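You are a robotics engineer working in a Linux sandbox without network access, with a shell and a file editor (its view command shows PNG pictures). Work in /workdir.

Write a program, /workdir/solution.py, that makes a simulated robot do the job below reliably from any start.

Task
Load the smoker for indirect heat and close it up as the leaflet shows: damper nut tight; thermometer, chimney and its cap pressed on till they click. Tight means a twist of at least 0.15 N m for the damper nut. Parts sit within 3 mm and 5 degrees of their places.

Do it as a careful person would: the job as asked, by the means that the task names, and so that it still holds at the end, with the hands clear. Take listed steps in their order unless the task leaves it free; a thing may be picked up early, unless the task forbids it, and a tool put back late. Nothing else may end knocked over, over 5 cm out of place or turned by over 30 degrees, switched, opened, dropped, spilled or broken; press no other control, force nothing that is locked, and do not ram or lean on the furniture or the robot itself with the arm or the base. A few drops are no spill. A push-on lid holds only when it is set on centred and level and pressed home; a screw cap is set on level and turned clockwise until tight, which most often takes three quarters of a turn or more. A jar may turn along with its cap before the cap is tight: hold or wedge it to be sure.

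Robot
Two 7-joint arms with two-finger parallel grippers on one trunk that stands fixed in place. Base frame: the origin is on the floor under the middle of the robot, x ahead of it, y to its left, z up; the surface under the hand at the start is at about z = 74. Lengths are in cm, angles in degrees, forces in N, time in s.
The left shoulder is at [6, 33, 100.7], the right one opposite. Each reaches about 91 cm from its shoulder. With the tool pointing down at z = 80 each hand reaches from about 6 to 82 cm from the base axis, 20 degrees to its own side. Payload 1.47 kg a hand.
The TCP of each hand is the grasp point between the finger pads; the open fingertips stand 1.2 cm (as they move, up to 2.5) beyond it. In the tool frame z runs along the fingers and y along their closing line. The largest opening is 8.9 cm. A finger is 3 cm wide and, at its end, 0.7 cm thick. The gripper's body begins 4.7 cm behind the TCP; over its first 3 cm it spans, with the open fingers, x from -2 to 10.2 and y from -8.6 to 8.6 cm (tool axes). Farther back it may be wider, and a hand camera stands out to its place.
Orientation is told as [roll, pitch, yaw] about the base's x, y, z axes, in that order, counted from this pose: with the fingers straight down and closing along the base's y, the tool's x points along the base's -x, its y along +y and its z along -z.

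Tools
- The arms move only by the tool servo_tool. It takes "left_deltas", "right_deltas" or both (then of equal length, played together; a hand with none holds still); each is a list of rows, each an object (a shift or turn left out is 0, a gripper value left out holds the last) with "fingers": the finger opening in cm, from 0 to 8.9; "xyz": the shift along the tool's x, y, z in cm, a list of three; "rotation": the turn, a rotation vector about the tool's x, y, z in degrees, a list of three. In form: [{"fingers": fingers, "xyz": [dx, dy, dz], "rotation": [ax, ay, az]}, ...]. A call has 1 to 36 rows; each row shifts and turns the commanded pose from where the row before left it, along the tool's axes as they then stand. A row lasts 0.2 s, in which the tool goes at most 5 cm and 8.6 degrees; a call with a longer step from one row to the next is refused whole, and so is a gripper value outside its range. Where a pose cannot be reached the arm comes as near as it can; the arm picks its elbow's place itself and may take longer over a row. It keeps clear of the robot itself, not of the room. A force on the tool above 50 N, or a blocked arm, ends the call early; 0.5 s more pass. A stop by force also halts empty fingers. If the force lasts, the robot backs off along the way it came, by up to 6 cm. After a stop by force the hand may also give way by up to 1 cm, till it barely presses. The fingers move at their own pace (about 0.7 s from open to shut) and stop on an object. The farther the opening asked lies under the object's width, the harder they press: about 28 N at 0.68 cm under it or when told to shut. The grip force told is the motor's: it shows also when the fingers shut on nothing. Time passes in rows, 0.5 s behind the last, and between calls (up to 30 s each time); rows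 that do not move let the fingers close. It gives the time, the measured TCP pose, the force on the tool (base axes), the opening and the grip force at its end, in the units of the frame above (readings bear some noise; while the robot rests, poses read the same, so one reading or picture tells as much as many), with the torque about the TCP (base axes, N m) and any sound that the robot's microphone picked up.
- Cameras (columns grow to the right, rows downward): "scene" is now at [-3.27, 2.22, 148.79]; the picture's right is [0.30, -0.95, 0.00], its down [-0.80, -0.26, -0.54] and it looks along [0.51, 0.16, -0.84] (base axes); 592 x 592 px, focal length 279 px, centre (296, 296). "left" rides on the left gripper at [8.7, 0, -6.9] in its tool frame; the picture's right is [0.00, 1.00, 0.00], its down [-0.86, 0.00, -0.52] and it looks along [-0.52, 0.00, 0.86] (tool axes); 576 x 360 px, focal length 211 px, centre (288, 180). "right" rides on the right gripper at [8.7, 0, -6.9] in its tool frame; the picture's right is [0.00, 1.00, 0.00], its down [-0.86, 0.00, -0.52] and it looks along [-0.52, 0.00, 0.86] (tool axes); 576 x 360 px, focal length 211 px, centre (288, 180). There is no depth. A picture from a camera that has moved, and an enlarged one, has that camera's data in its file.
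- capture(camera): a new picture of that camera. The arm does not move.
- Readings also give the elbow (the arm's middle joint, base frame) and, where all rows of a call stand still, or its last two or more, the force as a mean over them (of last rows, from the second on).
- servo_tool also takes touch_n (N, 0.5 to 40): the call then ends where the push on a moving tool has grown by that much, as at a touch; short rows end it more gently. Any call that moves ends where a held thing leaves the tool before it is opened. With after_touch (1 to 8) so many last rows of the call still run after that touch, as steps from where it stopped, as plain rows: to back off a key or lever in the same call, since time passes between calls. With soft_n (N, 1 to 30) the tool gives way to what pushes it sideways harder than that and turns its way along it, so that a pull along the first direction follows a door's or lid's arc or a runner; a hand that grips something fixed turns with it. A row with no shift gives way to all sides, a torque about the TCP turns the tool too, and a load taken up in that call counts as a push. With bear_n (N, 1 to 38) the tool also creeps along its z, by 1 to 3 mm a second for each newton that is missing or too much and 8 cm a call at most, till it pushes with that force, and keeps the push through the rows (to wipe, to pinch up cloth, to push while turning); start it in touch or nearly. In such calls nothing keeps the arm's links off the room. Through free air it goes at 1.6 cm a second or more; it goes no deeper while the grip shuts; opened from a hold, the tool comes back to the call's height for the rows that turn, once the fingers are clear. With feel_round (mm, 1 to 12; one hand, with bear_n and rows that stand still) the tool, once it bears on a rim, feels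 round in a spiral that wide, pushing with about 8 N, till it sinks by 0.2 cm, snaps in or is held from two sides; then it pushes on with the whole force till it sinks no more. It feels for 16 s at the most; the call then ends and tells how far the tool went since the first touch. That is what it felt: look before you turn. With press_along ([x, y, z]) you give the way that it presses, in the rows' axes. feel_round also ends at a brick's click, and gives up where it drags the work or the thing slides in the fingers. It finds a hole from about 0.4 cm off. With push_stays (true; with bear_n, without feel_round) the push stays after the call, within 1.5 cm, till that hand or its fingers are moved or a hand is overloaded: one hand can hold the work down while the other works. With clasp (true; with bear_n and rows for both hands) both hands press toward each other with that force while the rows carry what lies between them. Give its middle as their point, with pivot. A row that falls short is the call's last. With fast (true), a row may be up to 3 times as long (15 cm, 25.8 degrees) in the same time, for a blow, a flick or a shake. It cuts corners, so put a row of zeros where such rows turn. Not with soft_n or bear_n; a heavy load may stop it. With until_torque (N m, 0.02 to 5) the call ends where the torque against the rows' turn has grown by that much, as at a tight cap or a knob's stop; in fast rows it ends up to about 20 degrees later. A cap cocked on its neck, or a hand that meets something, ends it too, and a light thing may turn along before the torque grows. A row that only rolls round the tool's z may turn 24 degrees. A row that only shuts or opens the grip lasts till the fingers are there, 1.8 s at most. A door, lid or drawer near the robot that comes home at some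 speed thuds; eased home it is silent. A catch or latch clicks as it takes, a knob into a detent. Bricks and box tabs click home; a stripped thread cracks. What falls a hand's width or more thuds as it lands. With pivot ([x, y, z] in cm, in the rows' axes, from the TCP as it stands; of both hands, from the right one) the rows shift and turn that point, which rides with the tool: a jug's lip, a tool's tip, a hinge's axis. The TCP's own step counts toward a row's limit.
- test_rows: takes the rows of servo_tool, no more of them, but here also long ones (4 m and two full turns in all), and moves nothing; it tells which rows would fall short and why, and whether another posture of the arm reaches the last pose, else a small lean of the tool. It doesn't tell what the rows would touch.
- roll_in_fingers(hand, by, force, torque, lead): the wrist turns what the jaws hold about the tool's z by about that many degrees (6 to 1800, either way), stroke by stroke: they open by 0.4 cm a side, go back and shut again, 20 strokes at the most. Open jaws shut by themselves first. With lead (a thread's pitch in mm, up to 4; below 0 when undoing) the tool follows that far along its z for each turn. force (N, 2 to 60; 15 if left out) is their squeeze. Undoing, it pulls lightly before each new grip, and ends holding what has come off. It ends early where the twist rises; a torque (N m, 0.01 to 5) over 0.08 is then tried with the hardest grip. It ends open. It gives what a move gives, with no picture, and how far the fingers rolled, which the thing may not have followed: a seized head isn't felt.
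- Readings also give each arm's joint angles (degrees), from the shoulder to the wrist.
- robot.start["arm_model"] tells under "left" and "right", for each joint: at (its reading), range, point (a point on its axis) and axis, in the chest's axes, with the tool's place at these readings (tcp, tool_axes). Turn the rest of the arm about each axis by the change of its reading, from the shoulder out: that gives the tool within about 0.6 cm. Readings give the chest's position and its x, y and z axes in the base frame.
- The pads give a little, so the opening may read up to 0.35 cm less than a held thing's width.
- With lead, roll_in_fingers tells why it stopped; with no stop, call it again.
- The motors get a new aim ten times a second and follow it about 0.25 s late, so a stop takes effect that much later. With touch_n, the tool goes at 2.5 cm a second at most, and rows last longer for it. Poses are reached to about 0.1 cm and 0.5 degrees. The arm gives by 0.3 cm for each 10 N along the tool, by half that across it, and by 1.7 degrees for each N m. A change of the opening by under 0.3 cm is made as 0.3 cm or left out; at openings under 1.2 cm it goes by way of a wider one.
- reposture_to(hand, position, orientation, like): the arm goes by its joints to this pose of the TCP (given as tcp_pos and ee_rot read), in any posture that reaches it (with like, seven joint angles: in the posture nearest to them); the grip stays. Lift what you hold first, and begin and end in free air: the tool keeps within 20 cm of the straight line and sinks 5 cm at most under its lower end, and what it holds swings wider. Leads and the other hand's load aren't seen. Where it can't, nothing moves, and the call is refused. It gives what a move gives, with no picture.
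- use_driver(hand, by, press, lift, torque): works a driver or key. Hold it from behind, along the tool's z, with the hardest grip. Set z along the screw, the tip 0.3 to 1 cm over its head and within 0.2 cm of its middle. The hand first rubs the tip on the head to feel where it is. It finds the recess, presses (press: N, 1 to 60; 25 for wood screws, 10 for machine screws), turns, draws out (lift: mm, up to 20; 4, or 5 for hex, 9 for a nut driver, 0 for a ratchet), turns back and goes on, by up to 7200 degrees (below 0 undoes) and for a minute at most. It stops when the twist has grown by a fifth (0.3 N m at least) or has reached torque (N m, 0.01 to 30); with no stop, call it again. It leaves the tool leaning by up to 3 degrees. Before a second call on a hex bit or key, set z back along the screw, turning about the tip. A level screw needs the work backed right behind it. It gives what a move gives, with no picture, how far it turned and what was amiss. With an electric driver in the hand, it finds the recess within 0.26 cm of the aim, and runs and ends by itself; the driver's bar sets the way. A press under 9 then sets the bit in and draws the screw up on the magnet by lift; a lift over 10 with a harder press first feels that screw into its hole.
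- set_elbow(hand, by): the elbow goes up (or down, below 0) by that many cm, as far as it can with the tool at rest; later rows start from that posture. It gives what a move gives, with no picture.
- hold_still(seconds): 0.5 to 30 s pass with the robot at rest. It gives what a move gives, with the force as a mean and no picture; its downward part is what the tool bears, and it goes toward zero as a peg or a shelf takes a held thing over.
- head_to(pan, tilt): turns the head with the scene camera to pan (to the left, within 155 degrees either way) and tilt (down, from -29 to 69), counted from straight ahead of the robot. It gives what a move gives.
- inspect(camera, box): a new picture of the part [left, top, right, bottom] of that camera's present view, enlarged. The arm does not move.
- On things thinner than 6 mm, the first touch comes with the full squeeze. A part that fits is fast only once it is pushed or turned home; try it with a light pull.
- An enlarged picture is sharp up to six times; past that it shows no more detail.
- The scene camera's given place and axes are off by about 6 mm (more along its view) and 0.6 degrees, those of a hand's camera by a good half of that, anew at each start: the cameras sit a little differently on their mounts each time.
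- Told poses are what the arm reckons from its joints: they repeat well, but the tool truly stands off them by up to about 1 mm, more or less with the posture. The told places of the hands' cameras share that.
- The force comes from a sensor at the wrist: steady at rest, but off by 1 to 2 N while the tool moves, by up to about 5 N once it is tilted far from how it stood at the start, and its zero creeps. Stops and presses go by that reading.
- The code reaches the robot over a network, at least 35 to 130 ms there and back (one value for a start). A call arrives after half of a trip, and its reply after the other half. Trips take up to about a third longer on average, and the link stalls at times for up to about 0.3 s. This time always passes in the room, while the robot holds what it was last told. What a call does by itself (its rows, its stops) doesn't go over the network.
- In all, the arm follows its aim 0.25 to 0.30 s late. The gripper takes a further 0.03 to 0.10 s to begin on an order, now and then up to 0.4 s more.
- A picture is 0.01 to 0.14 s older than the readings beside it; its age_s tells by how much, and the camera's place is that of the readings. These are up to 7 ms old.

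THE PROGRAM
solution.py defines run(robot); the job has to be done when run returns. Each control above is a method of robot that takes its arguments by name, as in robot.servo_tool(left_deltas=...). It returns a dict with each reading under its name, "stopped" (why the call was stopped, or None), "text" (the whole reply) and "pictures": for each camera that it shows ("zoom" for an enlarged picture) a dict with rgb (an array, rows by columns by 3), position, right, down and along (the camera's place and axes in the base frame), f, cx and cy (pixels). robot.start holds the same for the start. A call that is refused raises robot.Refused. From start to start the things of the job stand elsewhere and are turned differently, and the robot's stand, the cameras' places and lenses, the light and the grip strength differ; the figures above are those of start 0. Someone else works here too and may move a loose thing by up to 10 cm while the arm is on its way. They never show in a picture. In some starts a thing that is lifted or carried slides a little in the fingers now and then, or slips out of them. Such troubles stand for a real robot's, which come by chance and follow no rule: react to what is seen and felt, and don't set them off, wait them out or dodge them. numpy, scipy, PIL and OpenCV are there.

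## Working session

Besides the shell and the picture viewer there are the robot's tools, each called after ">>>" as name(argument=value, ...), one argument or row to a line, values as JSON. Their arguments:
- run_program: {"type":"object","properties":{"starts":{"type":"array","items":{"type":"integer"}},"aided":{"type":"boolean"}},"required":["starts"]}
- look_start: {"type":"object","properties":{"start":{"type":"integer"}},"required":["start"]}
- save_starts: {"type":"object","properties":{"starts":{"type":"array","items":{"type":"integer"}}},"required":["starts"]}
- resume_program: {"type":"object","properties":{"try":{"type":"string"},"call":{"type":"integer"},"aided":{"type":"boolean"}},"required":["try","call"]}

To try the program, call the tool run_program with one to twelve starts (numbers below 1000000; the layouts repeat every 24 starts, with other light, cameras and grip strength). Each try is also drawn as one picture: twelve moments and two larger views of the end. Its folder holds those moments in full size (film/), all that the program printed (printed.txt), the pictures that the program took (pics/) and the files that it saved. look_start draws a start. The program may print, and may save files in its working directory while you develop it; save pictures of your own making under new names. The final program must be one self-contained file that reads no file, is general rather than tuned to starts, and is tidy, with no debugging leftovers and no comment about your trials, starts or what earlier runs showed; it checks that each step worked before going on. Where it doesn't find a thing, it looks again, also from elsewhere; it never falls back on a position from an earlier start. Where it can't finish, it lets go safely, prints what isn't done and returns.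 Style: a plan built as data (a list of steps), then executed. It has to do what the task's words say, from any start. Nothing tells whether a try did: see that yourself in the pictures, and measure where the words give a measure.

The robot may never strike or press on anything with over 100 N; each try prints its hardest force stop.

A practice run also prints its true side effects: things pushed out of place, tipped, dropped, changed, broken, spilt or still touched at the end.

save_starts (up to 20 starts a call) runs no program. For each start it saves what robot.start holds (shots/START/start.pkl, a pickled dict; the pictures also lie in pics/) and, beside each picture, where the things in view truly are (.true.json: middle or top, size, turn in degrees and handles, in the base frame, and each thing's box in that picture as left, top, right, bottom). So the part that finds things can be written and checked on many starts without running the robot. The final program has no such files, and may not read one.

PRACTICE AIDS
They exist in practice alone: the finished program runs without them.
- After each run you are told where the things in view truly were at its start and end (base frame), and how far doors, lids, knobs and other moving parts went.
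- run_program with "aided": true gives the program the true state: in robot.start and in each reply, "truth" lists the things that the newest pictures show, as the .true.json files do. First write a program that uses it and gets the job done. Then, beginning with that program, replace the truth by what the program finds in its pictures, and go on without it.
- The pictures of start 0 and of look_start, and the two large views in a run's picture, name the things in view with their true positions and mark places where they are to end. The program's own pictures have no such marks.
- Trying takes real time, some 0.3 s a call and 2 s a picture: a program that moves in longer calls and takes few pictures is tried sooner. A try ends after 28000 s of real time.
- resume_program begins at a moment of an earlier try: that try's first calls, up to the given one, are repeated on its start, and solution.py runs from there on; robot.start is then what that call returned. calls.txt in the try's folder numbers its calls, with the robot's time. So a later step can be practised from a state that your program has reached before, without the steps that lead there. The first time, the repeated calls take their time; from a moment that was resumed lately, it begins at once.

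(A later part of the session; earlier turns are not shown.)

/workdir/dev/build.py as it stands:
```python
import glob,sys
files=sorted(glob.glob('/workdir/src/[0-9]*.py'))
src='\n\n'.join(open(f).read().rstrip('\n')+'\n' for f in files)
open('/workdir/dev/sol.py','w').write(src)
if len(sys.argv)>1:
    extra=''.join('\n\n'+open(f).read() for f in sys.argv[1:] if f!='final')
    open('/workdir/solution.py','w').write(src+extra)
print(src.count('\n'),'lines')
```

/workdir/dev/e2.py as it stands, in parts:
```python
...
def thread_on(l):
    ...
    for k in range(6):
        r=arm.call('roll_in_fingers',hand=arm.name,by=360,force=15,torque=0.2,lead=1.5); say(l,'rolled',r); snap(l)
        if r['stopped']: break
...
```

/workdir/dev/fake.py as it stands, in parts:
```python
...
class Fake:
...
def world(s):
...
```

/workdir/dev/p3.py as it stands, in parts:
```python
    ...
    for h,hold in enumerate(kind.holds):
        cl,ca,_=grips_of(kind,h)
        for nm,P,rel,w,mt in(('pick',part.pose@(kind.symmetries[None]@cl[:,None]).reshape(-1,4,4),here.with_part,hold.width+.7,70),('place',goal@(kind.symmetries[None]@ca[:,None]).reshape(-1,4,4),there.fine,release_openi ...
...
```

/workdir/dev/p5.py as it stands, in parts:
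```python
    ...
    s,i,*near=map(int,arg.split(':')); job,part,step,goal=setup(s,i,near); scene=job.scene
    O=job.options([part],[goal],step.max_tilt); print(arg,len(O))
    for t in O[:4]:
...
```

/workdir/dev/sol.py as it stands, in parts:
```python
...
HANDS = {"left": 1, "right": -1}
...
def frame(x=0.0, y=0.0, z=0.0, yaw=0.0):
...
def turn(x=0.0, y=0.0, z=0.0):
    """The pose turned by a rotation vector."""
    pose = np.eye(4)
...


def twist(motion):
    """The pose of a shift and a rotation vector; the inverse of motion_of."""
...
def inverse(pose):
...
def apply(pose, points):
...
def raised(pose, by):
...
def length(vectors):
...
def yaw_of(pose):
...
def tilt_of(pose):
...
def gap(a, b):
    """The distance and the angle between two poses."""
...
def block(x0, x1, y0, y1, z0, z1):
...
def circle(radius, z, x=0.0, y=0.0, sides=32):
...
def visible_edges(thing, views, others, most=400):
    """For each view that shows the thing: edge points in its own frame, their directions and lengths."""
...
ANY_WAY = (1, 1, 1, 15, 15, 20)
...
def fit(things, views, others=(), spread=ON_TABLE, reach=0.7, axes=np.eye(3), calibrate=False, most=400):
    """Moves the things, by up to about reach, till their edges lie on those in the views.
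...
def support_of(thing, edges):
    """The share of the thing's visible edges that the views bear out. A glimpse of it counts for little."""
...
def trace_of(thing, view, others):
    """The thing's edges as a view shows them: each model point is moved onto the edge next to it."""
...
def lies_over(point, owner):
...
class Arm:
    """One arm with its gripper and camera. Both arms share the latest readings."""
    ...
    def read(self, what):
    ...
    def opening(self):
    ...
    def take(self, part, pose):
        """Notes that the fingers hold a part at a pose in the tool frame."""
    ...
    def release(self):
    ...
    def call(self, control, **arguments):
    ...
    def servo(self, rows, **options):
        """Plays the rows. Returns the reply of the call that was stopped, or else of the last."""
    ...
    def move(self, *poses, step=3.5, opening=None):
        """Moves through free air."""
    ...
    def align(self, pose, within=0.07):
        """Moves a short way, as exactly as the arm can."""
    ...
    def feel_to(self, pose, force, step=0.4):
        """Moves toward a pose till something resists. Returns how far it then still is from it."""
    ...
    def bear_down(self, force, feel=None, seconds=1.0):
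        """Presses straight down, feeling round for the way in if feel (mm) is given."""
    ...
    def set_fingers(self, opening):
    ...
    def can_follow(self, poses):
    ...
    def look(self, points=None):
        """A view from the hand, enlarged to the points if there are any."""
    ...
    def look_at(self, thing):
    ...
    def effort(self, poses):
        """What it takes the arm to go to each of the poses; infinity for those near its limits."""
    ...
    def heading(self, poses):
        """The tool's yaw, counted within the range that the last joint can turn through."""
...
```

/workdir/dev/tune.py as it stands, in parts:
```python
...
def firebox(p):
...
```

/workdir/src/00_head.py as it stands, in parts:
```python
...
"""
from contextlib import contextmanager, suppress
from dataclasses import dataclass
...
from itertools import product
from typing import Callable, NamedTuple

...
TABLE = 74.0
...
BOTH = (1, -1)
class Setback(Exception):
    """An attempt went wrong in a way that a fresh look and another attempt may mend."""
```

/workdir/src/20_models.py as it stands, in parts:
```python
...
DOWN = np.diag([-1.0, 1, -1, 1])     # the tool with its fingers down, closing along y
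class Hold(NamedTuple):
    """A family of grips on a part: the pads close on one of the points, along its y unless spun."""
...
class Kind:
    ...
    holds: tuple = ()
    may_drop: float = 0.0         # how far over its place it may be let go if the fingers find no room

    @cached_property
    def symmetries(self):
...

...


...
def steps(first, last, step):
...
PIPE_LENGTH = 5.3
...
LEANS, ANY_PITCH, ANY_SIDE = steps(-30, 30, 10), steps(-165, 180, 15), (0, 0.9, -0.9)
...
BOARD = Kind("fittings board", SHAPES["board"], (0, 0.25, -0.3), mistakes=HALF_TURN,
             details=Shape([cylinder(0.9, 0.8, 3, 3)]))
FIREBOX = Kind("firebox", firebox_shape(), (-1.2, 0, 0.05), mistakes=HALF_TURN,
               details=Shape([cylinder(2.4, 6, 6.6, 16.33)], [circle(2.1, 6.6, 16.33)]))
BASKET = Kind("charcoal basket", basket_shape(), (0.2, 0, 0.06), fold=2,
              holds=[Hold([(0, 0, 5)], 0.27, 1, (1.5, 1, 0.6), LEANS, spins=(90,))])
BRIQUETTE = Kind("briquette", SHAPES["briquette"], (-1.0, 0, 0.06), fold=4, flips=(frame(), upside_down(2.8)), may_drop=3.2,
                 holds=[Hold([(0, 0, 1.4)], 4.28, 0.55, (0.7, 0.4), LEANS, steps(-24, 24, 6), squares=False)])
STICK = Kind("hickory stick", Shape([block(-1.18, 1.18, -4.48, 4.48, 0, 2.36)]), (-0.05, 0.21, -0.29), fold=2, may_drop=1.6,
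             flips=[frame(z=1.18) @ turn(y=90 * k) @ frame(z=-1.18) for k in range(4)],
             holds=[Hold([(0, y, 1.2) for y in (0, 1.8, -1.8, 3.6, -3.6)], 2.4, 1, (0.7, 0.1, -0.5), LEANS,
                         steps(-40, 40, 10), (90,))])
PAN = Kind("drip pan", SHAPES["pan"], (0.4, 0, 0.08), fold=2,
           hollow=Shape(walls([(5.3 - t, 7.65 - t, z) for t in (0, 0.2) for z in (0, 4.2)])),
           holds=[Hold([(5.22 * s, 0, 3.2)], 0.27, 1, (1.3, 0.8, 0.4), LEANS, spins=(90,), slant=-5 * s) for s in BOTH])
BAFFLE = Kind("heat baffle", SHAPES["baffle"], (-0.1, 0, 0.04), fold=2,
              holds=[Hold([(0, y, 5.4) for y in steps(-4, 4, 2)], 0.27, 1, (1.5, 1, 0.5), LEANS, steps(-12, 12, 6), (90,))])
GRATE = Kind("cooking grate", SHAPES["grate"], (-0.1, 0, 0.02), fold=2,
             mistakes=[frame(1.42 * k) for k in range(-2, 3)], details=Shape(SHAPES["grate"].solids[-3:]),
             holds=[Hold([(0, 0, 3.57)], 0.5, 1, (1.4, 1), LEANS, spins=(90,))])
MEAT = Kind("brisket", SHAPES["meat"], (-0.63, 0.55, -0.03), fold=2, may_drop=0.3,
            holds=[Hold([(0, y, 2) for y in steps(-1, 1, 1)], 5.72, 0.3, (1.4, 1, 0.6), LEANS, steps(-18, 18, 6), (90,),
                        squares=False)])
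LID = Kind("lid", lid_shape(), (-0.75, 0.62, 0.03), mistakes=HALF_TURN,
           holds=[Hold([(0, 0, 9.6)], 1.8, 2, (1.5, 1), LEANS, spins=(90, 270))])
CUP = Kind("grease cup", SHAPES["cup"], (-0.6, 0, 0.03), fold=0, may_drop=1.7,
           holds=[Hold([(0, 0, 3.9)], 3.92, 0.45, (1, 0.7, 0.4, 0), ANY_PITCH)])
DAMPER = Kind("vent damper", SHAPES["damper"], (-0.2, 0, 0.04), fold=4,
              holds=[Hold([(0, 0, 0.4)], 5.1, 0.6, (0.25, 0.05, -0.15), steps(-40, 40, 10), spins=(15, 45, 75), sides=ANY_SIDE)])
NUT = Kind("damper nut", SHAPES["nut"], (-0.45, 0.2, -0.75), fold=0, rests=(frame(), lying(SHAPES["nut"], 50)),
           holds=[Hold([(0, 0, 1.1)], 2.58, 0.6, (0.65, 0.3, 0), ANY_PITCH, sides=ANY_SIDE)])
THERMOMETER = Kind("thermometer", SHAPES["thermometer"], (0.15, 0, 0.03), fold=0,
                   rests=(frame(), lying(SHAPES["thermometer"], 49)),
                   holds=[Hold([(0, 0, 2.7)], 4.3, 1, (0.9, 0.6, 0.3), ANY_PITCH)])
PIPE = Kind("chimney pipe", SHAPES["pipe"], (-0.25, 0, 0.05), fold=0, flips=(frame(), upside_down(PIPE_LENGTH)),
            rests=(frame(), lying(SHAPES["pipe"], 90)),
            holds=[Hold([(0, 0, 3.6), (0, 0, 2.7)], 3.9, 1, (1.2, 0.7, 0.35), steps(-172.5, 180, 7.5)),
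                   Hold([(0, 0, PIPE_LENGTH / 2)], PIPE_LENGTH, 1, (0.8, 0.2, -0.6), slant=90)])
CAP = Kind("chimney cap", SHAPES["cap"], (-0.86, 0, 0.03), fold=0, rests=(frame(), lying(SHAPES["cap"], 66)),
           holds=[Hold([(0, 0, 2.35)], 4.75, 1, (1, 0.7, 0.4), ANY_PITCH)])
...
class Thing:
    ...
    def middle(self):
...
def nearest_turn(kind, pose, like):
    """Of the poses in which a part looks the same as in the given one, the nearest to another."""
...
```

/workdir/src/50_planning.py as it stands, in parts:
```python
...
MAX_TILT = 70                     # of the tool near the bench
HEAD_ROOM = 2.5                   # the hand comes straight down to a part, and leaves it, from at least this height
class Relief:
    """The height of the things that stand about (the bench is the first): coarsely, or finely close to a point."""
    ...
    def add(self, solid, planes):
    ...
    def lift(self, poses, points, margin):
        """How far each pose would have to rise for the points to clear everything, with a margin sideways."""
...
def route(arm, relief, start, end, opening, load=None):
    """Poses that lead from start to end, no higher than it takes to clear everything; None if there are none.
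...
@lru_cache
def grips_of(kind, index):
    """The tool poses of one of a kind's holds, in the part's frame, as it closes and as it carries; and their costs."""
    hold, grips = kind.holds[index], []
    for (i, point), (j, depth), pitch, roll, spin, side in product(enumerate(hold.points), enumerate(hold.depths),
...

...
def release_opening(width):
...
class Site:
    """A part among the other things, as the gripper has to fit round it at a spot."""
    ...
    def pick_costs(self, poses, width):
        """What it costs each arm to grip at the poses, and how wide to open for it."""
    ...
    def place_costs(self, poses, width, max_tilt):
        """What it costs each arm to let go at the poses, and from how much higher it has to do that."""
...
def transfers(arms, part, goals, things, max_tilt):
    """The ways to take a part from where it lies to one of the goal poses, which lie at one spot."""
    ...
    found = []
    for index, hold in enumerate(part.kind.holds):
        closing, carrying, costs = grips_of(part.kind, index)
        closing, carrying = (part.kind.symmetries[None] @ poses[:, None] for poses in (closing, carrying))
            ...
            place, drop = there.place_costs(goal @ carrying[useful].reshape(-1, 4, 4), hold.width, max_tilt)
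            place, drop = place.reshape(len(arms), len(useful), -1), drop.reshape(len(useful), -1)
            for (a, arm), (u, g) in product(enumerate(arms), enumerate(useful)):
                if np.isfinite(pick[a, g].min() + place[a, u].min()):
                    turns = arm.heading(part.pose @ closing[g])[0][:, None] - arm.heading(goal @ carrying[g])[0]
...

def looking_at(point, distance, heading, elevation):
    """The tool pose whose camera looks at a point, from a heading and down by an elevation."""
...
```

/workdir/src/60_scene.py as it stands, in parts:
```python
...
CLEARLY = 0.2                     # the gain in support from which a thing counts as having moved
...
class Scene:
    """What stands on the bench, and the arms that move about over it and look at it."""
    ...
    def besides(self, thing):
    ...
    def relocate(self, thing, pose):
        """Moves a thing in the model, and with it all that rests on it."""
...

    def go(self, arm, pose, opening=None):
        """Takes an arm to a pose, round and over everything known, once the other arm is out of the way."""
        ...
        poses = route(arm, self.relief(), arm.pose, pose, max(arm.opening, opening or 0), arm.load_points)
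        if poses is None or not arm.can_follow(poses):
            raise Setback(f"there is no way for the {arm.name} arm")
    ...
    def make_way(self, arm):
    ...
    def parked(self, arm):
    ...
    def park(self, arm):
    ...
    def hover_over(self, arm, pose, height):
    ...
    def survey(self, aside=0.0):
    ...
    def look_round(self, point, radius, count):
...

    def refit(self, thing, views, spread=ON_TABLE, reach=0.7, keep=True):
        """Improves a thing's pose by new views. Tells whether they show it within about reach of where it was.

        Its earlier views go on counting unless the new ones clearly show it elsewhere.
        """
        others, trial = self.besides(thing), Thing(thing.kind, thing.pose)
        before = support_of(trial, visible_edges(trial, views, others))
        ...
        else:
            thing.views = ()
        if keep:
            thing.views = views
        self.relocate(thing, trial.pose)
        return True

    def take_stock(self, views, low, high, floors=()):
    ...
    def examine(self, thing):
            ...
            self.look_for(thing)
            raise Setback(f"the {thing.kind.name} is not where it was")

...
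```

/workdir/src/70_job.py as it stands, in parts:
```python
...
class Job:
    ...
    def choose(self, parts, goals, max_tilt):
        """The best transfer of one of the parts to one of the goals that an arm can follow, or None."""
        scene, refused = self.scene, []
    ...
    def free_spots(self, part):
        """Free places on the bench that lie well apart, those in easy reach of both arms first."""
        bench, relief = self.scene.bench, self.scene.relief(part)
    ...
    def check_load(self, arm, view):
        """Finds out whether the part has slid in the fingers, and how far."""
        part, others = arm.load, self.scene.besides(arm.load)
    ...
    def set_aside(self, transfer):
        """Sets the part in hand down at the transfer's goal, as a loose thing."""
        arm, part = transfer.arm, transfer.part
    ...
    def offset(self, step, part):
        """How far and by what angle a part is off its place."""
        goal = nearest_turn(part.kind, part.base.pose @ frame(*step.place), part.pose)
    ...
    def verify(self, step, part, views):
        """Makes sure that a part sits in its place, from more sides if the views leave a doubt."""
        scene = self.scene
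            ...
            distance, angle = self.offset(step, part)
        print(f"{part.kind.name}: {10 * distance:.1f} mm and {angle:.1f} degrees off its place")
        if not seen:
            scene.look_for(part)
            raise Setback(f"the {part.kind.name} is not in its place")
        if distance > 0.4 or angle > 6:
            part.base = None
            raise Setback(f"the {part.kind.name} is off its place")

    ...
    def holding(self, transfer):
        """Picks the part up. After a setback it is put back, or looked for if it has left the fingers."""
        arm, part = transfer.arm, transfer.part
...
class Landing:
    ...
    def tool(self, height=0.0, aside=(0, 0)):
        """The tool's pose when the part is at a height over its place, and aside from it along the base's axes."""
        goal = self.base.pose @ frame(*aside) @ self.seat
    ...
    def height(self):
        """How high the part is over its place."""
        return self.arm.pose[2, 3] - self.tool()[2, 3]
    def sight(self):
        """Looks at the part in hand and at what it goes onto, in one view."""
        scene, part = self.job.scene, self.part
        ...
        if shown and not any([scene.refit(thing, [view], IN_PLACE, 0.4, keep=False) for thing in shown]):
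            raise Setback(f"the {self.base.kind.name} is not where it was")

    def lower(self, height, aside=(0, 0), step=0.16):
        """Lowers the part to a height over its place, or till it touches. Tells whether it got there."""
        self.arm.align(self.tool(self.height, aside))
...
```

```bash
cd /workdir; cp -r src /tmp/src_ctx6; git init -q . 2>/dev/null; printf 'runs\nshots\npics\nstart0\n__pycache__\n*.pkl\n*.png\n' > .gitignore; git add -A >/dev/null 2>&1; git -c user.name=d -c user.email=d@d commit -qm ctx6 2>&1 | tail -1
rm src/70_job.py
cat > src/70_handling.py <<'EOF'
# ---------------------------------------------------------------------------------------- handling

IN_HAND, SLID = (0.4, 0.05, 0.5, 1, 8, 1), (1, 0.2, 1, 4, 25, 4)
IN_PLACE = (0.4, 0.4, 0.001, 0.01, 0.01, 4)
NUDGES = [(0, 0), (0, 0.14), (0, -0.14), (0.22, 0), (-0.22, 0), (0, 0.28), (0, -0.28),
          *product((0.25, -0.25), (0.2, -0.2)), (0, 0.07), (0, -0.07)]


class Handler:
    """Takes the things of a scene from place to place."""

    def __init__(self, scene):
        self.scene = scene

    # Planning.

    def options(self, parts, goals, max_tilt):
        scene = self.scene
        found = [way for part in parts for way in transfers(scene.arms, part, goals, scene.things, max_tilt)]
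        return sorted(found, key=lambda transfer: transfer.cost + 0.3 * scene.parked(transfer.arm))

    def choose(self, parts, goals, max_tilt):
        """The best transfer of one of the parts to one of the goals that an arm can follow, or None."""
        scene, refused = self.scene, []
        for transfer in self.options(parts, goals, max_tilt):
            arm, part = transfer.arm, transfer.part
            pick, place = transfer.origin @ transfer.grip, raised(transfer.goal @ transfer.carry, transfer.drop)
            if any(arm is other and max(gap(pick, a)[1], gap(place, b)[1]) < 14 for other, a, b in refused):
                continue
            scene.make_way(arm)
            above_pick, above_place = scene.hover_over(arm, pick, 7), scene.hover_over(arm, place, 7)
            there = route(arm, scene.relief(), arm.pose, above_pick, transfer.opening)
            onward = there and route(arm, scene.relief(part), above_pick, above_place, transfer.hold.width,
                                     apply(inverse(transfer.carry), part.kind.shape.surface))
            if onward and arm.can_follow([*there, pick]) and arm.can_follow([*there, *onward, place]):
                return transfer
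            refused.append((arm, pick, place))
            if len(refused) == 20:
                break
        return None

    def free_spots(self, part):
        """Free places on the bench that lie well apart, those in easy reach of both arms first."""
        bench, relief = self.scene.bench, self.scene.relief(part)
        radius = length((part.kind.shape.corners - part.kind.shape.middle)[:, :2]).max()
        spots = np.array([bench.pose @ frame(x, y) for x, y in product(range(-30, 18, 2), range(-46, 47, 2))
                          if abs(x) + radius < 29 and abs(y) + radius < 45])
        room = np.vstack([circle(r, 0.1) for r in np.arange(0.5, radius + 2)])
        spots = spots[relief.lift(spots, room, 1) <= 0]
        costs = length(spots[:, :2, 3] - (40, 0)) + 3 * relief.lift(spots, circle(radius + 5, 0), 2)
        chosen = []
        for spot in spots[np.argsort(costs)]:
            if all(gap(spot, other)[0] > 9 for other in chosen):
                chosen.append(spot)
        return chosen

    def stage(self, part, suits=lambda trial: True):
        """Moves a part to a free place, to lie there in a way that suits. Tells whether there was a way."""
        kind = part.kind
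        for spot, rest in product(self.free_spots(part)[:6], kind.rests):
            yaws = (0,) if kind.fold == 0 and not tilt_of(rest) else range(0, 360 // (kind.fold or 1), 45)
            poses = [spot @ frame(yaw=yaw) @ rest for yaw in yaws]
            if self.options([part], poses, MAX_TILT):
                poses = [pose for pose in poses if suits(Thing(kind, pose))]
                transfer = poses and self.choose([part], poses, MAX_TILT)
                if transfer:
                    with self.holding(transfer):
                        self.set_aside(transfer)
                    return True
        return False

    # Carrying.

    @contextmanager
    def holding(self, transfer):
        """Picks the part up. After a setback it is put back, or looked for if it has left the fingers."""
        arm, part = transfer.arm, transfer.part
        try:
            self.pick(transfer)
            yield
        except Setback:
            if arm.load and arm.grips():
                with suppress(Setback):
                    arm.move(self.scene.hover_over(arm, arm.pose, max(transfer.goal[2, 3] + 8 - part.pose[2, 3], 3)), step=1.5)
                    self.set_aside(transfer._replace(goal=transfer.origin, drop=0), insist=True)
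            if arm.load:
                self.lay_down(arm)
                self.scene.look_for(part)
            raise

    def pick(self, transfer):
        scene, arm, part, hold = self.scene, transfer.arm, transfer.part, transfer.hold
        scene.go(arm, scene.hover_over(arm, part.pose @ transfer.grip, 7), transfer.opening)
        for height in (HEAD_ROOM, 0):
            if not scene.refit(part, [arm.look_at(part)], reach=0.6):
                self.back_off(arm, part, "is not where it was")
            scene.relocate(part, nearest_turn(part.kind, part.pose, transfer.origin))
            target = raised(part.pose @ transfer.grip, height)
            arm.align(raised(target, arm.pose[2, 3] - target[2, 3]), 0.12)
            if arm.feel_to(target, 4) > 0.3:
                self.back_off(arm, part, "is hemmed in")
        arm.align(target, 0.12)
        arm.set_fingers(hold.width - hold.squeeze)
        if not arm.grips() or abs(arm.opening - hold.width) > 0.4:
            arm.set_fingers(transfer.opening)
            self.back_off(arm, part, "was not gripped as it should be")
        slack = (inverse(arm.pose) @ part.pose - inverse(transfer.grip))[:3, 3]
        arm.take(part, frame(slack[0], 0, slack[2]) @ inverse(transfer.carry))
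        arm.clicked = False
        if np.allclose(transfer.grip, transfer.carry):
            part.trace = trace_of(part, arm.look_at(part), scene.things)
        arm.move(raised(arm.pose, 1), step=0.5)
        arm.move(scene.hover_over(arm, raised(arm.pose, -1), 4), step=1.5)
        self.check_load(arm, arm.look_at(part))

    def back_off(self, arm, part, reason):
        arm.move(self.scene.hover_over(arm, arm.pose, 4), step=2)
        self.scene.look_for(part)
        raise Setback(f"the {part.kind.name} {reason}")

    def check_load(self, arm, view):
        """Finds out whether the part has slid in the fingers, and how far."""
        part, others = arm.load, self.scene.besides(arm.load)
        before = support_of(part, visible_edges(part, [view], others))
        for trace, spread, reach in ((part.trace, IN_HAND, 0.9), (None, SLID, 1.8)):
            trial = Thing(part.kind, part.pose, trace=trace)
            fit([trial], [view], others, spread, reach, view.tool[:3, :3])
            if trial.support > max(before + CLEARLY, 0.5):
                arm.take(part, inverse(view.tool) @ nearest_turn(part.kind, trial.pose, part.pose))
            if max(trial.support, before) > 0.5:
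                break
        part.trace = trace_of(part, view, others)

    def let_go(self, arm):
        if arm.load:
            arm.release()
        arm.set_fingers(release_opening(arm.opening))
        arm.move(raised(arm.pose, 2), step=0.7)
        arm.move(self.scene.hover_over(arm, raised(arm.pose, -2), 8), step=2)

    def lay_down(self, arm):
        """Lowers what is still in the fingers onto whatever lies below, and lets go."""
        if arm.grips():
            with suppress(Lost):
                arm.feel_to(raised(arm.pose, TABLE - apply(arm.pose, arm.load_points)[:, 2].min()), 3)
        self.let_go(arm)

    def set_aside(self, transfer, insist=False):
        """Sets the part in hand down at the transfer's goal, as a loose thing."""
        arm, part = transfer.arm, transfer.part
        landing = Landing(self, transfer, self.scene.bench, Fit(), insist)
        landing.bring()
        landing.lower(landing.drop or -0.5)
        self.let_go(arm)
        part.pose = nearest_turn(part.kind, transfer.goal, part.pose) if part.kind.fold else transfer.goal
        if not self.scene.refit(part, [arm.look_at(part)]):
            self.scene.look_for(part)

    # Working on a part where it is.

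    def reach(self, part, hold, opening, price=lambda arm, poses: 0):
        """Brings an arm to the handiest grip of a hold on a part, with the fingers at an opening."""
        scene = self.scene
        grips, _, costs = grips_of(hold)
        poses = (part.pose @ part.kind.symmetries[None] @ grips[:, None]).reshape(-1, 4, 4)
        totals, drops = Site(scene.arms, scene.things, part, poses[0, :3, 3]).place_costs(poses, opening, MAX_TILT)
        totals += [np.repeat(costs, len(part.kind.symmetries)) + price(arm, poses) + 0.3 * arm.effort(poses).clip(0, 4)
                   for arm in scene.arms]
        totals[:, drops > 0] = np.inf
        for which, index in zip(*np.unravel_index(np.argsort(totals, axis=None)[:12], totals.shape)):
            arm, pose = scene.arms[which], poses[index]
            with suppress(Setback):
                if np.isfinite(totals[which, index]):
                    scene.go(arm, scene.hover_over(arm, pose, 6), opening, then=[pose])
                    arm.move(raised(pose, 1.8), step=2)
                    arm.align(raised(pose, 1.8))
                    return arm, pose
        raise Setback(f"no hand can get at the {part.kind.name}")

    def grip_in_place(self, part, hold, price=lambda arm, poses: 0):
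        arm, pose = self.reach(part, hold, hold.width + 1.2, price)
        if arm.feel_to(pose, 4) > 0.3:
            self.let_go(arm)
            raise Setback(f"the fingers do not get round the {part.kind.name}")
        arm.set_fingers(hold.width - hold.squeeze)
        if not arm.grips():
            self.let_go(arm)
            raise Setback(f"the fingers missed the {part.kind.name}")
        return arm

    def touch_top(self, part, opening):
        """Sets the fingertips on top of a part."""
        top = (*part.kind.shape.middle[:2], part.kind.shape.corners[:, 2].max())
        arm, pose = self.reach(part, Hold((top,), opening, 0, (0,), LEANS, steps(-24, 24, 8), (0, 90), squares=False), opening)
        if arm.feel_to(raised(pose, -1), 2.5, 0.2) < 0.2:
            arm.move(self.scene.hover_over(arm, pose, 6), step=2)
            raise Setback(f"the fingertips missed the {part.kind.name}")
        return arm

    def draw_firebox(self, box, by):
        """Draws the firebox by its rim, the freest way that leads toward the robot. Tells whether there was one."""
        scene = self.scene
        relief = Relief([thing for thing in scene.things if box not in thing.stack])
        shifts = [frame(share * by * np.cos(a), share * by * np.sin(a))
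                  for share in (1, 0.85, 0.7, 0.5) for a in np.radians([180, 160, 200, 140, 220])]
        free = [shift for shift in shifts if relief.lift((shift @ box.pose)[None], box.kind.shape.surface, 0.5)[0] <= 0]
        if not free:
            return False
        shift = min(free, key=lambda shift: shift[0, 3])
        rims = [Hold(((*point, 12.28),), 0.85, 1, (1.5,), spins=(spin, spin + 180))
                for point, spin in (((13.62, 0), 90), ((-13.62, 0), 90), ((0, 9.12), 0), ((0, -9.12), 0))]
        arm = self.grip_in_place(box, min(rims, key=lambda rim: apply(box.pose, rim.points[0])[0]))
        start = arm.pose
        try:
            arm.move(shift @ start, step=0.3)
        finally:
            scene.relocate(box, frame(*(arm.pose - start)[:2, 3]) @ box.pose)
            box.views = ()
            self.let_go(arm)
        scene.examine(box)
        return True


class Fit(NamedTuple):
    """How a part goes into its place."""
    entry: float = 0              # the height over its place from which it has to fit in
    pin: bool = False             # whether it goes onto a pin or into a hole
    max_tilt: float = 35          # of the tool
    detour: tuple = (0, 0)        # how far aside it comes down to its entry


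class Landing:
    """A carried part's way to its place."""

    def __init__(self, handler, transfer, base, fit, insist=False):
        self.handler, self.transfer, self.base, self.fit, self.insist = handler, transfer, base, fit, insist
        self.scene, self.arm, self.part, self.drop = handler.scene, transfer.arm, transfer.part, transfer.drop
        self.seat, self.planned = inverse(base.pose) @ transfer.goal, inverse(transfer.carry)

    def tool(self, height=0.0, aside=(0, 0)):
        """The tool's pose when the part is at a height over its place, and aside from it along the base's axes."""
        goal = self.base.pose @ frame(*aside) @ self.seat
        if self.part.kind.fold == 0:
            goal = nearest_turn(self.part.kind, goal, goal @ self.transfer.carry @ self.arm.load_pose)
        return raised(goal @ inverse(self.arm.load_pose), height)

    @property
    def height(self):
        """How high the part is over its place."""
        return self.arm.pose[2, 3] - self.tool()[2, 3]

    def allow_for_slide(self):
        """Makes sure that the hand still has room at the place after the part has slid in it."""
        distance, angle = gap(self.planned, self.arm.load_pose)
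        if distance > 0.25 or angle > 3:
            site = Site([self.arm], self.scene.things, self.part, self.tool()[:3, 3])
            costs, drops = site.place_costs(self.tool()[None], self.transfer.hold.width, self.fit.max_tilt + 20)
            if np.isfinite(costs.min()):
                self.drop, self.planned = drops[0], self.arm.load_pose
            elif self.insist:
                self.arm.take(self.part, inverse(self.transfer.carry))
            else:
                raise Setback(f"the {self.part.kind.name} has slid too far in the fingers")

    def bring(self):
        """Carries the part to just over its place."""
        scene, arm, detour = self.scene, self.arm, self.fit.detour
        self.allow_for_slide()
        lowest = self.tool(self.drop, detour)
        above = scene.hover_over(arm, lowest, max(scene.relief().lift(lowest[None], arm.load_points, 1)[0] + 1.5, 5))
        scene.go(arm, above)
        self.sight()
        arm.align(self.tool(self.height, detour))

    def sight(self):
        """Looks at the part in hand and at what it goes onto, in one view."""
        scene, part = self.scene, self.part
        near = np.vstack([apply(part.pose, part.kind.shape.hull), part.middle + block(-6, 6, -6, 6, -5, -5)])
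        view = self.arm.look(near if part.kind.small else None)
        self.handler.check_load(self.arm, view)
        self.allow_for_slide()
        shown = [thing for thing in self.base.stack if thing is not scene.bench and scene.shows([view], thing)]
        if shown and max(support_of(thing, visible_edges(thing, [view], scene.things)) for thing in shown) < 0.12:
            raise Setback(f"the {self.base.kind.name} is not where it was")

    def lower(self, height, aside=(0, 0), step=0.16):
        """Lowers the part to a height over its place, or till it touches. Tells whether it got there."""
        self.arm.align(self.tool(self.height, aside))
        if self.height > height:
            self.arm.feel_to(self.tool(height, aside), 3, step)
        return self.height < max(height, 0) + 0.3

    def land(self):
        """Brings the part down till it rests. Where it catches on an edge, the way in is felt for."""
        arm, entry = self.arm, self.fit.entry
        self.bring()
        last_look = max(entry + 0.7, self.drop)
        if self.height > last_look + 1 and self.lower(last_look, self.fit.detour, 0.4):
            self.sight()
        for nudge in [(0, 0)] * 3 if self.fit.pin else NUDGES:
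            if self.lower(self.drop or -0.3, nudge):
                return
            if self.height > max(entry, self.drop) + 0.9:
                break
            if self.fit.pin and self.feel_in():
                return
            arm.move(raised(arm.pose, max(entry + 0.7 - self.height, 0) if self.fit.pin else 0.6), step=0.6)
            self.sight()
        raise Setback(f"the {self.part.kind.name} does not go down")

    def feel_in(self):
        self.arm.bear_down(6, feel=4)
        if self.height < self.fit.entry - 0.3:
            self.arm.feel_to(raised(self.arm.pose, min((self.drop or -0.3) - self.height, -0.1)), 3, 0.16)
        return self.height < self.drop + 0.3
EOF
cat > src/80_job.py <<'EOF'
# --------------------------------------------------------------------------------------------- job

ATTEMPTS = 8


class Job:
    """Works through a plan. A step that suffers a setback is taken again."""

    def __init__(self, robot, plan):
        self.plan, self.setbacks = plan, (Setback, robot.Refused)
        self.scene = Scene(robot, [FIREBOX, BOARD] + [step.part for step in plan if isinstance(step, Put)])
        self.handler = Handler(self.scene)
        self.done = {}            # the thing that each finished step has dealt with
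        self.tries = Counter()
        self.home = set()         # the parts that have clicked into place
        self.leeway = 4.3         # how far the firebox may yet be drawn from where it stood

    @property
    def left(self):
        return [step for step in self.plan if step not in self.done]

    def work(self):
        while self.left and self.tries[self.left[0]] < ATTEMPTS:
            self.attempt(self.left[0])

    def attempt(self, step):
        self.tries[step] += 1
        try:
            self.done[step] = step.perform(self)
        except self.setbacks as setback:
            print(f"{step}: {setback}")

    def retire(self):
        """Lets go of whatever is held and takes the hands clear."""
        for arm in self.scene.arms:
            with suppress(*self.setbacks):
                if arm.load:
                    self.handler.lay_down(arm)
                self.scene.park(arm)

    def the(self, kind):
        return self.scene.find([thing for thing in self.scene.inventory if thing.kind is kind])[0]

    def loose(self, kind):
        """The parts of a kind that are still to be placed; only the strays if some have fallen into the firebox."""
        placed = [thing for step, thing in self.done.items() if isinstance(step, Put)]
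        parts = self.scene.find([thing for thing in self.scene.inventory if thing.kind is kind and thing not in placed])
        return [part for part in parts if part.middle[2] > TABLE + 3 and lies_over(part.middle, self.the(FIREBOX))] or parts

    def make_room(self):
        """Draws the open firebox a little toward the robot, once. Tells whether it did."""
        leeway, self.leeway = self.leeway, 0
        return leeway > 0 and not self.the(LID).base and self.handler.draw_firebox(self.the(FIREBOX), leeway)


class Survey:
    def __str__(self):
        return "find the parts"

    def perform(self, job):
        job.scene.survey()


@dataclass(frozen=True, eq=False)
class Put:
    part: Kind
    onto: Kind
    place: tuple                  # of the part's origin, in the frame of what it goes onto
    fit: Fit = Fit()

    def __str__(self):
        return f"put the {self.part.name} in its place"

    def goal(self, job):
        return job.the(self.onto).pose @ frame(*self.place)

    def perform(self, job):
        scene, base = job.scene, job.the(self.onto)
        if job.tries[self] > 1 or not base.views:
            scene.examine(base)
        transfer = self.prepare(job)
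        arm, part = transfer.arm, transfer.part
        with job.handler.holding(transfer):
            landing = Landing(job.handler, transfer, base, self.fit)
            landing.land()
            job.handler.let_go(arm)
        part.base = base
        if arm.clicked:
            job.home.add(part)
        self.verify(job, part, [arm.look_at(part)], dropped=landing.drop > 0)
        return part

    def prepare(self, job):
        """A transfer of a part to the place. If there is none, the part or the firebox is shifted till there is."""
        scene, handler, max_tilt = job.scene, job.handler, self.fit.max_tilt
        for _ in range(4):
            parts = job.loose(self.part)
            if self.part not in (BRIQUETTE, STICK):
                scene.examine(parts[0])
            goals, others = tipped(self.part, self.goal(job)), scene.besides(parts[0])
            transfer = handler.choose(parts, goals, max_tilt)
            if transfer:
                return transfer
            if not (handler.stage(parts[0], lambda trial: transfers(scene.arms, trial, goals, [*others, trial], max_tilt))
                    or job.make_room()):
                break
        raise Setback(f"there is no way to grip the {self.part.name}")

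    def seat(self, job, part):
        return nearest_turn(part.kind, self.goal(job), part.pose)

    def offset(self, job, part):
        """How far and by what angle a part is off its place."""
        seat = self.seat(job, part)
        return length(apply(seat, part.kind.shape.middle) - part.middle), gap(seat, part.pose)[1]

    def verify(self, job, part, views, dropped):
        """Makes sure that a part sits in its place, from more sides if the views leave a doubt."""
        scene, seat = job.scene, self.seat(job, part)
        slack = (inverse(seat) @ part.pose @ frame(*part.kind.shape.middle))
        shift = slack[:3, 3] - part.kind.shape.middle
        shift = seat[:3, :3] @ shift
        pivot = frame(*apply(seat, part.kind.shape.middle))
        settled = frame(*shift[:2]) @ pivot @ frame(yaw=yaw_of(part.pose @ inverse(seat))) @ inverse(pivot) @ seat
        scene.relocate(part, nearest_turn(part.kind, settled, self.goal(job)))
        part.views = ()
        seen = scene.refit(part, views, IN_PLACE, 0.5, gain=0 if dropped else 0.1)
        distance, angle = self.offset(job, part)
        if not seen or part.support < 0.5 or distance > 0.2 or angle > 3:
            views = views + scene.look_round(part.middle, part.kind.shape.radius + 2, 2)
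            part.views = ()
            scene.refit(part, views, IN_PLACE, 0.6)
            seen = scene.refit(part, views, ANY_WAY, gain=0.1)
            distance, angle = self.offset(job, part)
        print(f"{part.kind.name}: {10 * distance:.1f} mm and {angle:.1f} degrees off its place")
        if not seen:
            scene.look_for(part)
            raise Setback(f"the {part.kind.name} is not in its place")
        if (distance > 0.4 or angle > 6) and part not in job.home:
            part.base = None
            raise Setback(f"the {part.kind.name} is off its place")


@dataclass(frozen=True, eq=False)
class Fetch:
    """Moves a part out from behind the smoker while that is open, if the lid would bar the way to it."""
    part: Kind
    lid: Put

    def __str__(self):
        return f"bring the {self.part.name} within reach"

    def perform(self, job):
        scene, part = job.scene, job.the(self.part)
        closed = [Thing(LID, self.lid.goal(job)) if thing.kind is LID else thing for thing in scene.things]
        if ease_of_picking(scene.arms, part, closed) > 7:
            scene.examine(part)
            job.handler.stage(part) or job.make_room() and job.handler.stage(part)


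@dataclass(frozen=True, eq=False)
class Tighten:
    part: Kind
    torque: float                 # N m
    lead: float                   # mm

    def __str__(self):
        return f"tighten the {self.part.name}"

    def perform(self, job):
        nut = job.the(self.part)
        upright = self.part.holds[0]._replace(depths=(0.3,), pitches=(0,))
        arm = job.handler.grip_in_place(nut, upright, lambda arm, poses: np.abs(arm.heading(poses)[1] - 130) / 40)
        try:
            arm.servo([{"rotation": [0, 0, 10]}] * 9 + [{}], bear_n=4)
            for _ in range(4):
                reply = arm.call("roll_in_fingers", hand=arm.name, by=1080, force=15, torque=self.torque, lead=self.lead)
                if "torque asked for" in str(reply["stopped"]):
                    return nut
        finally:
            job.handler.let_go(arm)
        raise Setback(f"the {self.part.name} does not get tight")


@dataclass(frozen=True, eq=False)
class Press:
    part: Kind
    opening: float                # of the fingertips that press on it

    def __str__(self):
        return f"press the {self.part.name} home"

    def perform(self, job):
        part = job.the(self.part)
        if part not in job.home:
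            arm = job.handler.touch_top(part, self.opening)
            arm.clicked, touch = False, arm.pose
            for force in (16, 26, 36):
                if not arm.clicked:
                    arm.bear_down(force)
            arm.move(raised(touch, 1), step=0.7)
            arm.move(job.scene.hover_over(arm, touch, 6), step=2)
            if not arm.clicked:
                raise Setback(f"the {self.part.name} did not click")
            job.home.add(part)
        return part


CELLS = ((-2.62, 0), (2.62, 0), (-2.62, 5.03), (-2.62, -5.03), (2.62, 5.03), (2.62, -5.03))
CLOSE_UP = Put(LID, FIREBOX, (0, 0, 11.5), Fit(0.8))
PLAN = [
    Survey(),
    Put(BASKET, FIREBOX, (-7.2, 0, 2.9), Fit(9.4)),
    *(Put(BRIQUETTE, BASKET, (x, y, 0.4), Fit(1.7)) for x, y in CELLS),
    *(Put(STICK, BASKET, (x, 0, 3.2)) for x in (-2.62, 2.62)),
    Put(PAN, FIREBOX, (7.2, 0, 2.9), Fit(6.9)),
    Put(BAFFLE, FIREBOX, (0, 0, 2.9), Fit(6.9)),
    Put(CUP, FIREBOX, (16.33, 0, 4.25), Fit(2.35, pin=True, detour=(0.7, 0))),
    Put(GRATE, FIREBOX, (0, 0, 9.8), Fit(2.5)),
    Put(MEAT, FIREBOX, (7.2, 0, 10.27)),
    *(Fetch(part, CLOSE_UP) for part in (DAMPER, NUT, THERMOMETER, PIPE, CAP)),
    CLOSE_UP,
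    Put(DAMPER, LID, (-7.5, 0, 6.2), Fit(2.1, pin=True)),
    Put(NUT, LID, (-7.5, 0, 7.45), Fit(0.85, pin=True)),
    Tighten(NUT, torque=0.22, lead=1),
    Put(THERMOMETER, LID, (6.6, -4.2, 6.2), Fit(2.0, pin=True)),
    Press(THERMOMETER, opening=0),
    Put(PIPE, LID, (8.8, 4, 6.2), Fit(1.3, pin=True, max_tilt=50)),
    Press(PIPE, opening=2.5),
    Put(CAP, LID, (8.8, 4, 6.2 + PIPE_LENGTH - 0.96), Fit(1.0, pin=True)),
    Press(CAP, opening=0),
]


def run(robot):
    job = Job(robot, PLAN)
    try:
        job.work()
    finally:
        job.retire()
        for step in job.left:
            print(f"Not done: {step}.")
EOF
python - <<'EOF'
import re
def sub(p,a,b,n=1):
    s=open(p).read(); assert a in s,(p,a); open(p,'w').write(s.replace(a,b) if n==0 else s.replace(a,b,n))
sub('src/80_job.py',"Fit(9.4))","Fit(6.9))")
sub('src/00_head.py',"from contextlib","from collections import Counter\nfrom contextlib")
sub('src/00_head.py',"from typing import Callable, NamedTuple","from typing import NamedTuple")
p='src/20_models.py'
s=open(p).read()
s=re.sub(r"Hold\(\[(\([^\[\]]*?\) for [^\[\]]*?)\], ",r"Hold(tuple(\1), ",s)
s=re.sub(r"Hold\(\[(\([^\[\]]*\), \([^\[\]]*\))\], ",r"Hold((\1), ",s)
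s=re.sub(r"Hold\(\[(\([^\[\]]*\))\], ",r"Hold((\1,), ",s)
open(p,'w').write(s)
sub(p,"""find no room
""","""find no room
    may_tip: float = 0.0          # and by what angle off level
""")
sub(p,"may_drop=3.2,","may_drop=3.2, may_tip=14,")
p='src/50_planning.py'
sub(p,'''def grips_of(kind, index):
    """The tool poses of one of a kind's holds, in the part's frame, as it closes and as it carries; and their costs."""
    hold, grips = kind.holds[index], []''','''def grips_of(hold):
    """The tool poses of a hold, in the part's frame, as it closes and as it carries; and their costs."""
    grips = []''')
sub(p,'''    for index, hold in enumerate(part.kind.holds):
        closing, carrying, costs = grips_of(part.kind, index)''','''    for hold in part.kind.holds:
        closing, carrying, costs = grips_of(hold)''')
sub(p,"""            place, drop = place.reshape(len(arms), len(useful), -1), drop.reshape(len(useful), -1)
""","""            place, drop = place.reshape(len(arms), len(useful), -1), drop.reshape(len(useful), -1)
            place += abs(tilt_of(goal) - tilt_of(goals[0])) / 8
""")
sub(p,'''def looking_at(''','''def tipped(kind, goal):
    """A goal, and the poses in which the part may be let go over it when the fingers find no room."""
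    pivot = frame(*kind.shape.middle)
    leans = [turn(**{axis: sign * kind.may_tip}) for axis, sign in product("xy", BOTH) if kind.may_tip]
    return [goal] + [goal @ pivot @ lean @ inverse(pivot) for lean in leans]


def ease_of_picking(arms, part, things):
    """What the best grip on a part costs."""
    site, best = Site(arms, things, part, part.middle), np.inf
    for hold in part.kind.holds:
        poses = part.pose @ part.kind.symmetries[None] @ grips_of(hold)[0][:, None]
        best = min(best, site.pick_costs(poses.reshape(-1, 4, 4), hold.width)[0].min())
    return best


def looking_at(''')
p='src/60_scene.py'
sub(p,"def go(self, arm, pose, opening=None):","def go(self, arm, pose, opening=None, then=()):")
sub(p,"if poses is None or not arm.can_follow(poses):","if poses is None or not arm.can_follow([*poses, *then]):")
sub(p,'''reach=0.7, keep=True):''','''reach=0.7, gain=0.0):''')
sub(p,'''        Its earlier views go on counting unless the new ones clearly show it elsewhere.
''','''        Its earlier views go on counting unless the new ones clearly show it elsewhere.
        It stays as it is unless its support grows by the gain.
''')
sub(p,'''        if keep:
            thing.views = views
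        self.relocate(thing, trial.pose)
''','''        thing.views = views
        if not gain or thing.support > before + gain:
            self.relocate(thing, trial.pose)
''')
sub(p,'''        else:
            thing.views = ()
''','')
EOF
grep -n "Hold(" src/20_models.py | cut -c1-150; python dev/build.py
```

```text
bash: line 169: git: command not found
6:class Hold(NamedTuple):
136:              holds=[Hold(((0, 0, 5),), 0.27, 1, (1.5, 1, 0.6), LEANS, spins=(90,))])
138:                 holds=[Hold(((0, 0, 1.4),), 4.28, 0.55, (0.7, 0.4), LEANS, steps(-24, 24, 6), squares=False)])
141:             holds=[Hold(tuple((0, y, 1.2) for y in (0, 1.8, -1.8, 3.6, -3.6)), 2.4, 1, (0.7, 0.1, -0.5), LEANS,
145:           holds=[Hold(((5.22 * s, 0, 3.2),), 0.27, 1, (1.3, 0.8, 0.4), LEANS, spins=(90,), slant=-5 * s) for s in BOTH])
147:              holds=[Hold(tuple((0, y, 5.4) for y in steps(-4, 4, 2)), 0.27, 1, (1.5, 1, 0.5), LEANS, steps(-12, 12, 6), (90,))])
150:             holds=[Hold(((0, 0, 3.57),), 0.5, 1, (1.4, 1), LEANS, spins=(90,))])
152:            holds=[Hold(tuple((0, y, 2) for y in steps(-1, 1, 1)), 5.72, 0.3, (1.4, 1, 0.6), LEANS, steps(-18, 18, 6), (90,),
155:           holds=[Hold(((0, 0, 9.6),), 1.8, 2, (1.5, 1), LEANS, spins=(90, 270))])
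157:           holds=[Hold(((0, 0, 3.9),), 3.92, 0.45, (1, 0.7, 0.4, 0), ANY_PITCH)])
159:              holds=[Hold(((0, 0, 0.4),), 5.1, 0.6, (0.25, 0.05, -0.15), steps(-40, 40, 10), spins=(15, 45, 75), sides=ANY_SIDE)])
161:           holds=[Hold(((0, 0, 1.1),), 2.58, 0.6, (0.65, 0.3, 0), ANY_PITCH, sides=ANY_SIDE)])
164:                   holds=[Hold(((0, 0, 2.7),), 4.3, 1, (0.9, 0.6, 0.3), ANY_PITCH)])
167:            holds=[Hold(((0, 0, 3.6), (0, 0, 2.7)), 3.9, 1, (1.2, 0.7, 0.35), steps(-172.5, 180, 7.5)),
168:                   Hold(((0, 0, PIPE_LENGTH / 2),), PIPE_LENGTH, 1, (0.8, 0.2, -0.6), slant=90)])
170:           holds=[Hold(((0, 0, 2.35),), 4.75, 1, (1, 0.7, 0.4), ANY_PITCH)])
2139 lines
```

```bash
cd /workdir; rm -f .gitignore; mkdir -p dev/snap; cp -r /tmp/src_ctx6 dev/snap/ctx6; cd dev; cat > dry.py <<'EOF'
"""whole job on a kinematic fake robot, no vision. dry.py [-v] layout[:seed] ..."""
from fake import *
import io,contextlib,traceback
V='-v' in sys.argv
class G: width=0; log=[]
def servo_tool(s,**k):
    if k.get('touch_n')==2.5: return s.read()
    for h in HANDS:
        for row in k.get(h+'_deltas',[]):
            s.rows+=1; s.P[h]=s.P[h]@twist(np.r_[row.get('xyz',[0,0,0]),row.get('rotation',[0,0,0])])
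            if 'fingers' in row: s.w[h]=max(row['fingers'],G.width)
    return {**s.read(),'heard':'snap' if k.get('bear_n',0)>10 else None}
Fake.servo_tool=servo_tool
Fake.roll_in_fingers=lambda s,**k:{**s.read(),'stopped':'torque asked for'}
Arm.look=lambda *a,**k:None
def refit(s,t,*a,**k): t.support=1; t.views=(1,); return True
Scene.refit=refit; Scene.survey=lambda *a:None; sol.trace_of=lambda *a:None
Scene.examine=lambda s,t:(s.look_round(t.middle,t.kind.shape.radius+3*t.kind.small,2+t.kind.small),setattr(t,'views',(1,)))
Handler.check_load=lambda *a:None; Landing.sight=lambda s:None
def wrap(cls,name,before=None,after=None):
    f=getattr(cls,name)
    def g(*a,**k):
        if before: before(*a,**k)
        r=f(*a,**k)
        if after: after(r,*a,**k)
        return r
    setattr(cls,name,g)
def short(k): return k.name.split()[-1][:5]
def desc(x): return f"{short(x.part.kind)} {x.arm.name[0]} c{x.cost:.1f}"+(f' d{x.drop:.1f}' if x.drop else '')+f' t{tilt_of(x.origin@x.grip@DOWN):.0f}/{tilt_of(x.goal@x.carry@DOWN):.0f}'+(f' tip{tilt_of(x.goal):.0f}' if tilt_of(x.goal)>1 else '')
def onpick(s,x):
    G.width=x.hold.width
    if V or x.cost>(9 if x.part.kind is BRIQUETTE else 6): G.log.append(desc(x))
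wrap(Handler,'pick',onpick,lambda *a:setattr(G,'width',0))
wrap(Handler,'grip_in_place',lambda s,p,h,*a:setattr(G,'width',h.width),lambda *a:setattr(G,'width',0))
wrap(Handler,'set_aside',lambda s,x,**k:G.log.append('STAGE '+desc(x)))
wrap(Handler,'draw_firebox',None,lambda r,s,b,by:G.log.append(f'DRAW {r} {b.pose[:2,3].round(1)}'))
wrap(Handler,'touch_top',None,lambda r,s,p,o:tilt_of(r.pose@DOWN)>1 and G.log.append(f'press {short(p.kind)} t{tilt_of(r.pose@DOWN):.0f}'))
def shuffle(job,seed):
    """moves loose things about a little, as other layouts might"""
    rng=np.random.default_rng(seed); T=job.scene.inventory; B=T[0].pose
    for t in T[1:]:
        if t.kind is BOARD: continue
        for _ in range(20):
            big=t.kind is FIREBOX; m=frame(*t.middle[:2]); new=frame(*rng.uniform(-1,1,2)*(0.5 if big else 5))@m@frame(yaw=rng.uniform(-1,1)*(12 if big else 180 if t.kind.small else 30))@inverse(m)@t.pose
            c=apply(inverse(B)@new,t.kind.shape.hull)
            rel=Relief([o for o in T if o is not t],new[:3,3])
            if np.abs(c[:,0]).max()<31 and np.abs(c[:,1]).max()<47 and c[:,2].min()<.1 and rel.lift(new[None],t.kind.shape.surface,1.5)[0]<.05: t.pose=new; break
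if __name__=='__main__':
  sol.ATTEMPTS=2
  for arg in [a for a in sys.argv[1:] if a!='-v']:
    s,*seed=map(int,arg.split(':')); job=world(s); G.log=[]; G.width=0; t0=time.time(); out=io.StringIO()
    if seed: shuffle(job,seed[0])
    with contextlib.redirect_stdout(out): job.work(); job.retire()
    bad=[l for l in out.getvalue().split('\n') if l and 'degrees off' not in l]
    print(arg,f'{time.time()-t0:.0f}s rows {job.scene.arms[0].robot.rows}','; '.join(G.log+bad),'LEFT %d %s'%(len(job.left),[t.middle.round() for t in job.scene.inventory if t.kind is job.left[0].part][:1]) if job.left else '',flush=True)
EOF
cat > dry.sh <<'EOF'
# dry.sh [seed]
cd /workdir; python dev/build.py >/dev/null; cd dev; export OMP_NUM_THREADS=1; S=${1:+:$1}
(python dry.py 0$S 1$S 2$S 3$S 4$S 5$S > /tmp/a.txt 2>&1 & python dry.py 6$S 7$S 8$S 9$S 10$S 11$S > /tmp/b.txt 2>&1; wait); cat /tmp/a.txt /tmp/b.txt
EOF
sed -i 's/cl,ca,_=grips_of(kind,h)/cl,ca,_=grips_of(hold)/; s/job.options(\[part\],\[goal\],step.max_tilt)/job.handler.options([part],[goal],step.fit.max_tilt)/; s/step.max_tilt/step.fit.max_tilt/g' p3.py p5.py; time sh dry.sh
```

```text
0 12s rows 3501 briqu r c10.3 d2.3 t12/26 tip14; briqu r c10.6 d2.4 t12/26 tip14; stick r c8.8 t22/10; dampe r c6.1 t30/30; STAGE dampe r c6.1 t30/30; STAGE nut l c4.4 t30/30 
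1 12s rows 3318 briqu l c10.4 d1.7 t16/28 tip14; briqu l c10.4 d1.7 t16/28 tip14; stick l c6.4 t20/0; cup l c6.6 t30/30; DRAW True [51.5 17.2]; STAGE nut l c0.1 t0/0 
2 9s rows 2389 briqu l c10.4 d1.7 t16/28 tip14; briqu l c10.3 d1.7 t16/28 tip14; stick l c10.2 t30/0; dampe r c8.6 t40/40; STAGE dampe r c8.6 t40/40; put the damper nut in its place: there is no way for the left arm; put the damper nut in its place: there is no way for the left arm LEFT 8 [array([75., 20., 75.])]
3 15s rows 3721 briqu r c10.5 d2.3 t12/26 tip14; briqu r c10.9 d1.7 t16/28 tip14; STAGE cup l c0.8 t15/15; STAGE therm r c4.9 t22/45; STAGE pipe l c5.2 t21/21 tip90 
4 11s rows 1767 briqu l c10.4 d1.7 t16/28 tip14; briqu l c10.3 d1.7 t16/28 tip14; DRAW True [51.5 12.4]; put the grease cup in its place: there is no way to grip the grease cup; put the grease cup in its place: there is no way to grip the grease cup LEFT 18 [array([71., 48., 76.])]
5 13s rows 3316 briqu l c10.5 d2.5 t12/26 tip14; briqu l c10.4 d1.7 t16/28 tip14; dampe l c6.6 t20/20; STAGE pipe l c1.9 t15/0 tip90 
6 14s rows 3391 briqu r c10.3 d1.7 t16/28 tip14; briqu l c10.9 d1.7 t16/28 tip14; stick r c9.9 t30/0; dampe l c6.3 t10/10; STAGE pipe l c2.3 t15/0 tip90 
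7 12s rows 1723 briqu l c10.3 d1.7 t16/28 tip14; briqu l c10.3 d1.7 t16/28 tip14; DRAW True [56.7 11.2]; put the grease cup in its place: there is no way to grip the grease cup; put the grease cup in its place: there is no way to grip the grease cup LEFT 18 [array([68., 30., 76.])]
8 13s rows 3449 briqu l c10.7 d1.7 t16/28 tip14; briqu l c12.3 d2.4 t12/26 tip14; DRAW True [47.  16.8]; stick r c9.9 t31/10; STAGE dampe l c5.3 t30/30; nut r c9.0 t30/30 
9 10s rows 3310 briqu l c10.4 d2.5 t12/26 tip14; briqu l c10.7 d1.7 t16/28 tip14; briqu r c9.4 d1.3 t21/8 tip14; stick l c8.8 t22/10; cup l c11.5 t30/30; dampe r c8.0 t30/30; STAGE therm r c3.2 t12/45; press pipe t10; press cap t10 
10 13s rows 3445 briqu l c10.6 d2.5 t12/26 tip14; briqu l c10.6 d1.7 t16/28 tip14; pipe l c9.3 t33/30 tip90; STAGE pipe l c9.3 t33/30 tip90 
11 7s rows 1618 briqu l c10.4 d2.5 t12/26 tip14; briqu l c10.3 d1.7 t16/28 tip14; put the grease cup in its place: there is no way for the left arm; put the grease cup in its place: there is no way for the left arm LEFT 18 [array([74., 17., 76.])]
real	1m11.927s
user	2m19.172s
sys	0m0.771s
```

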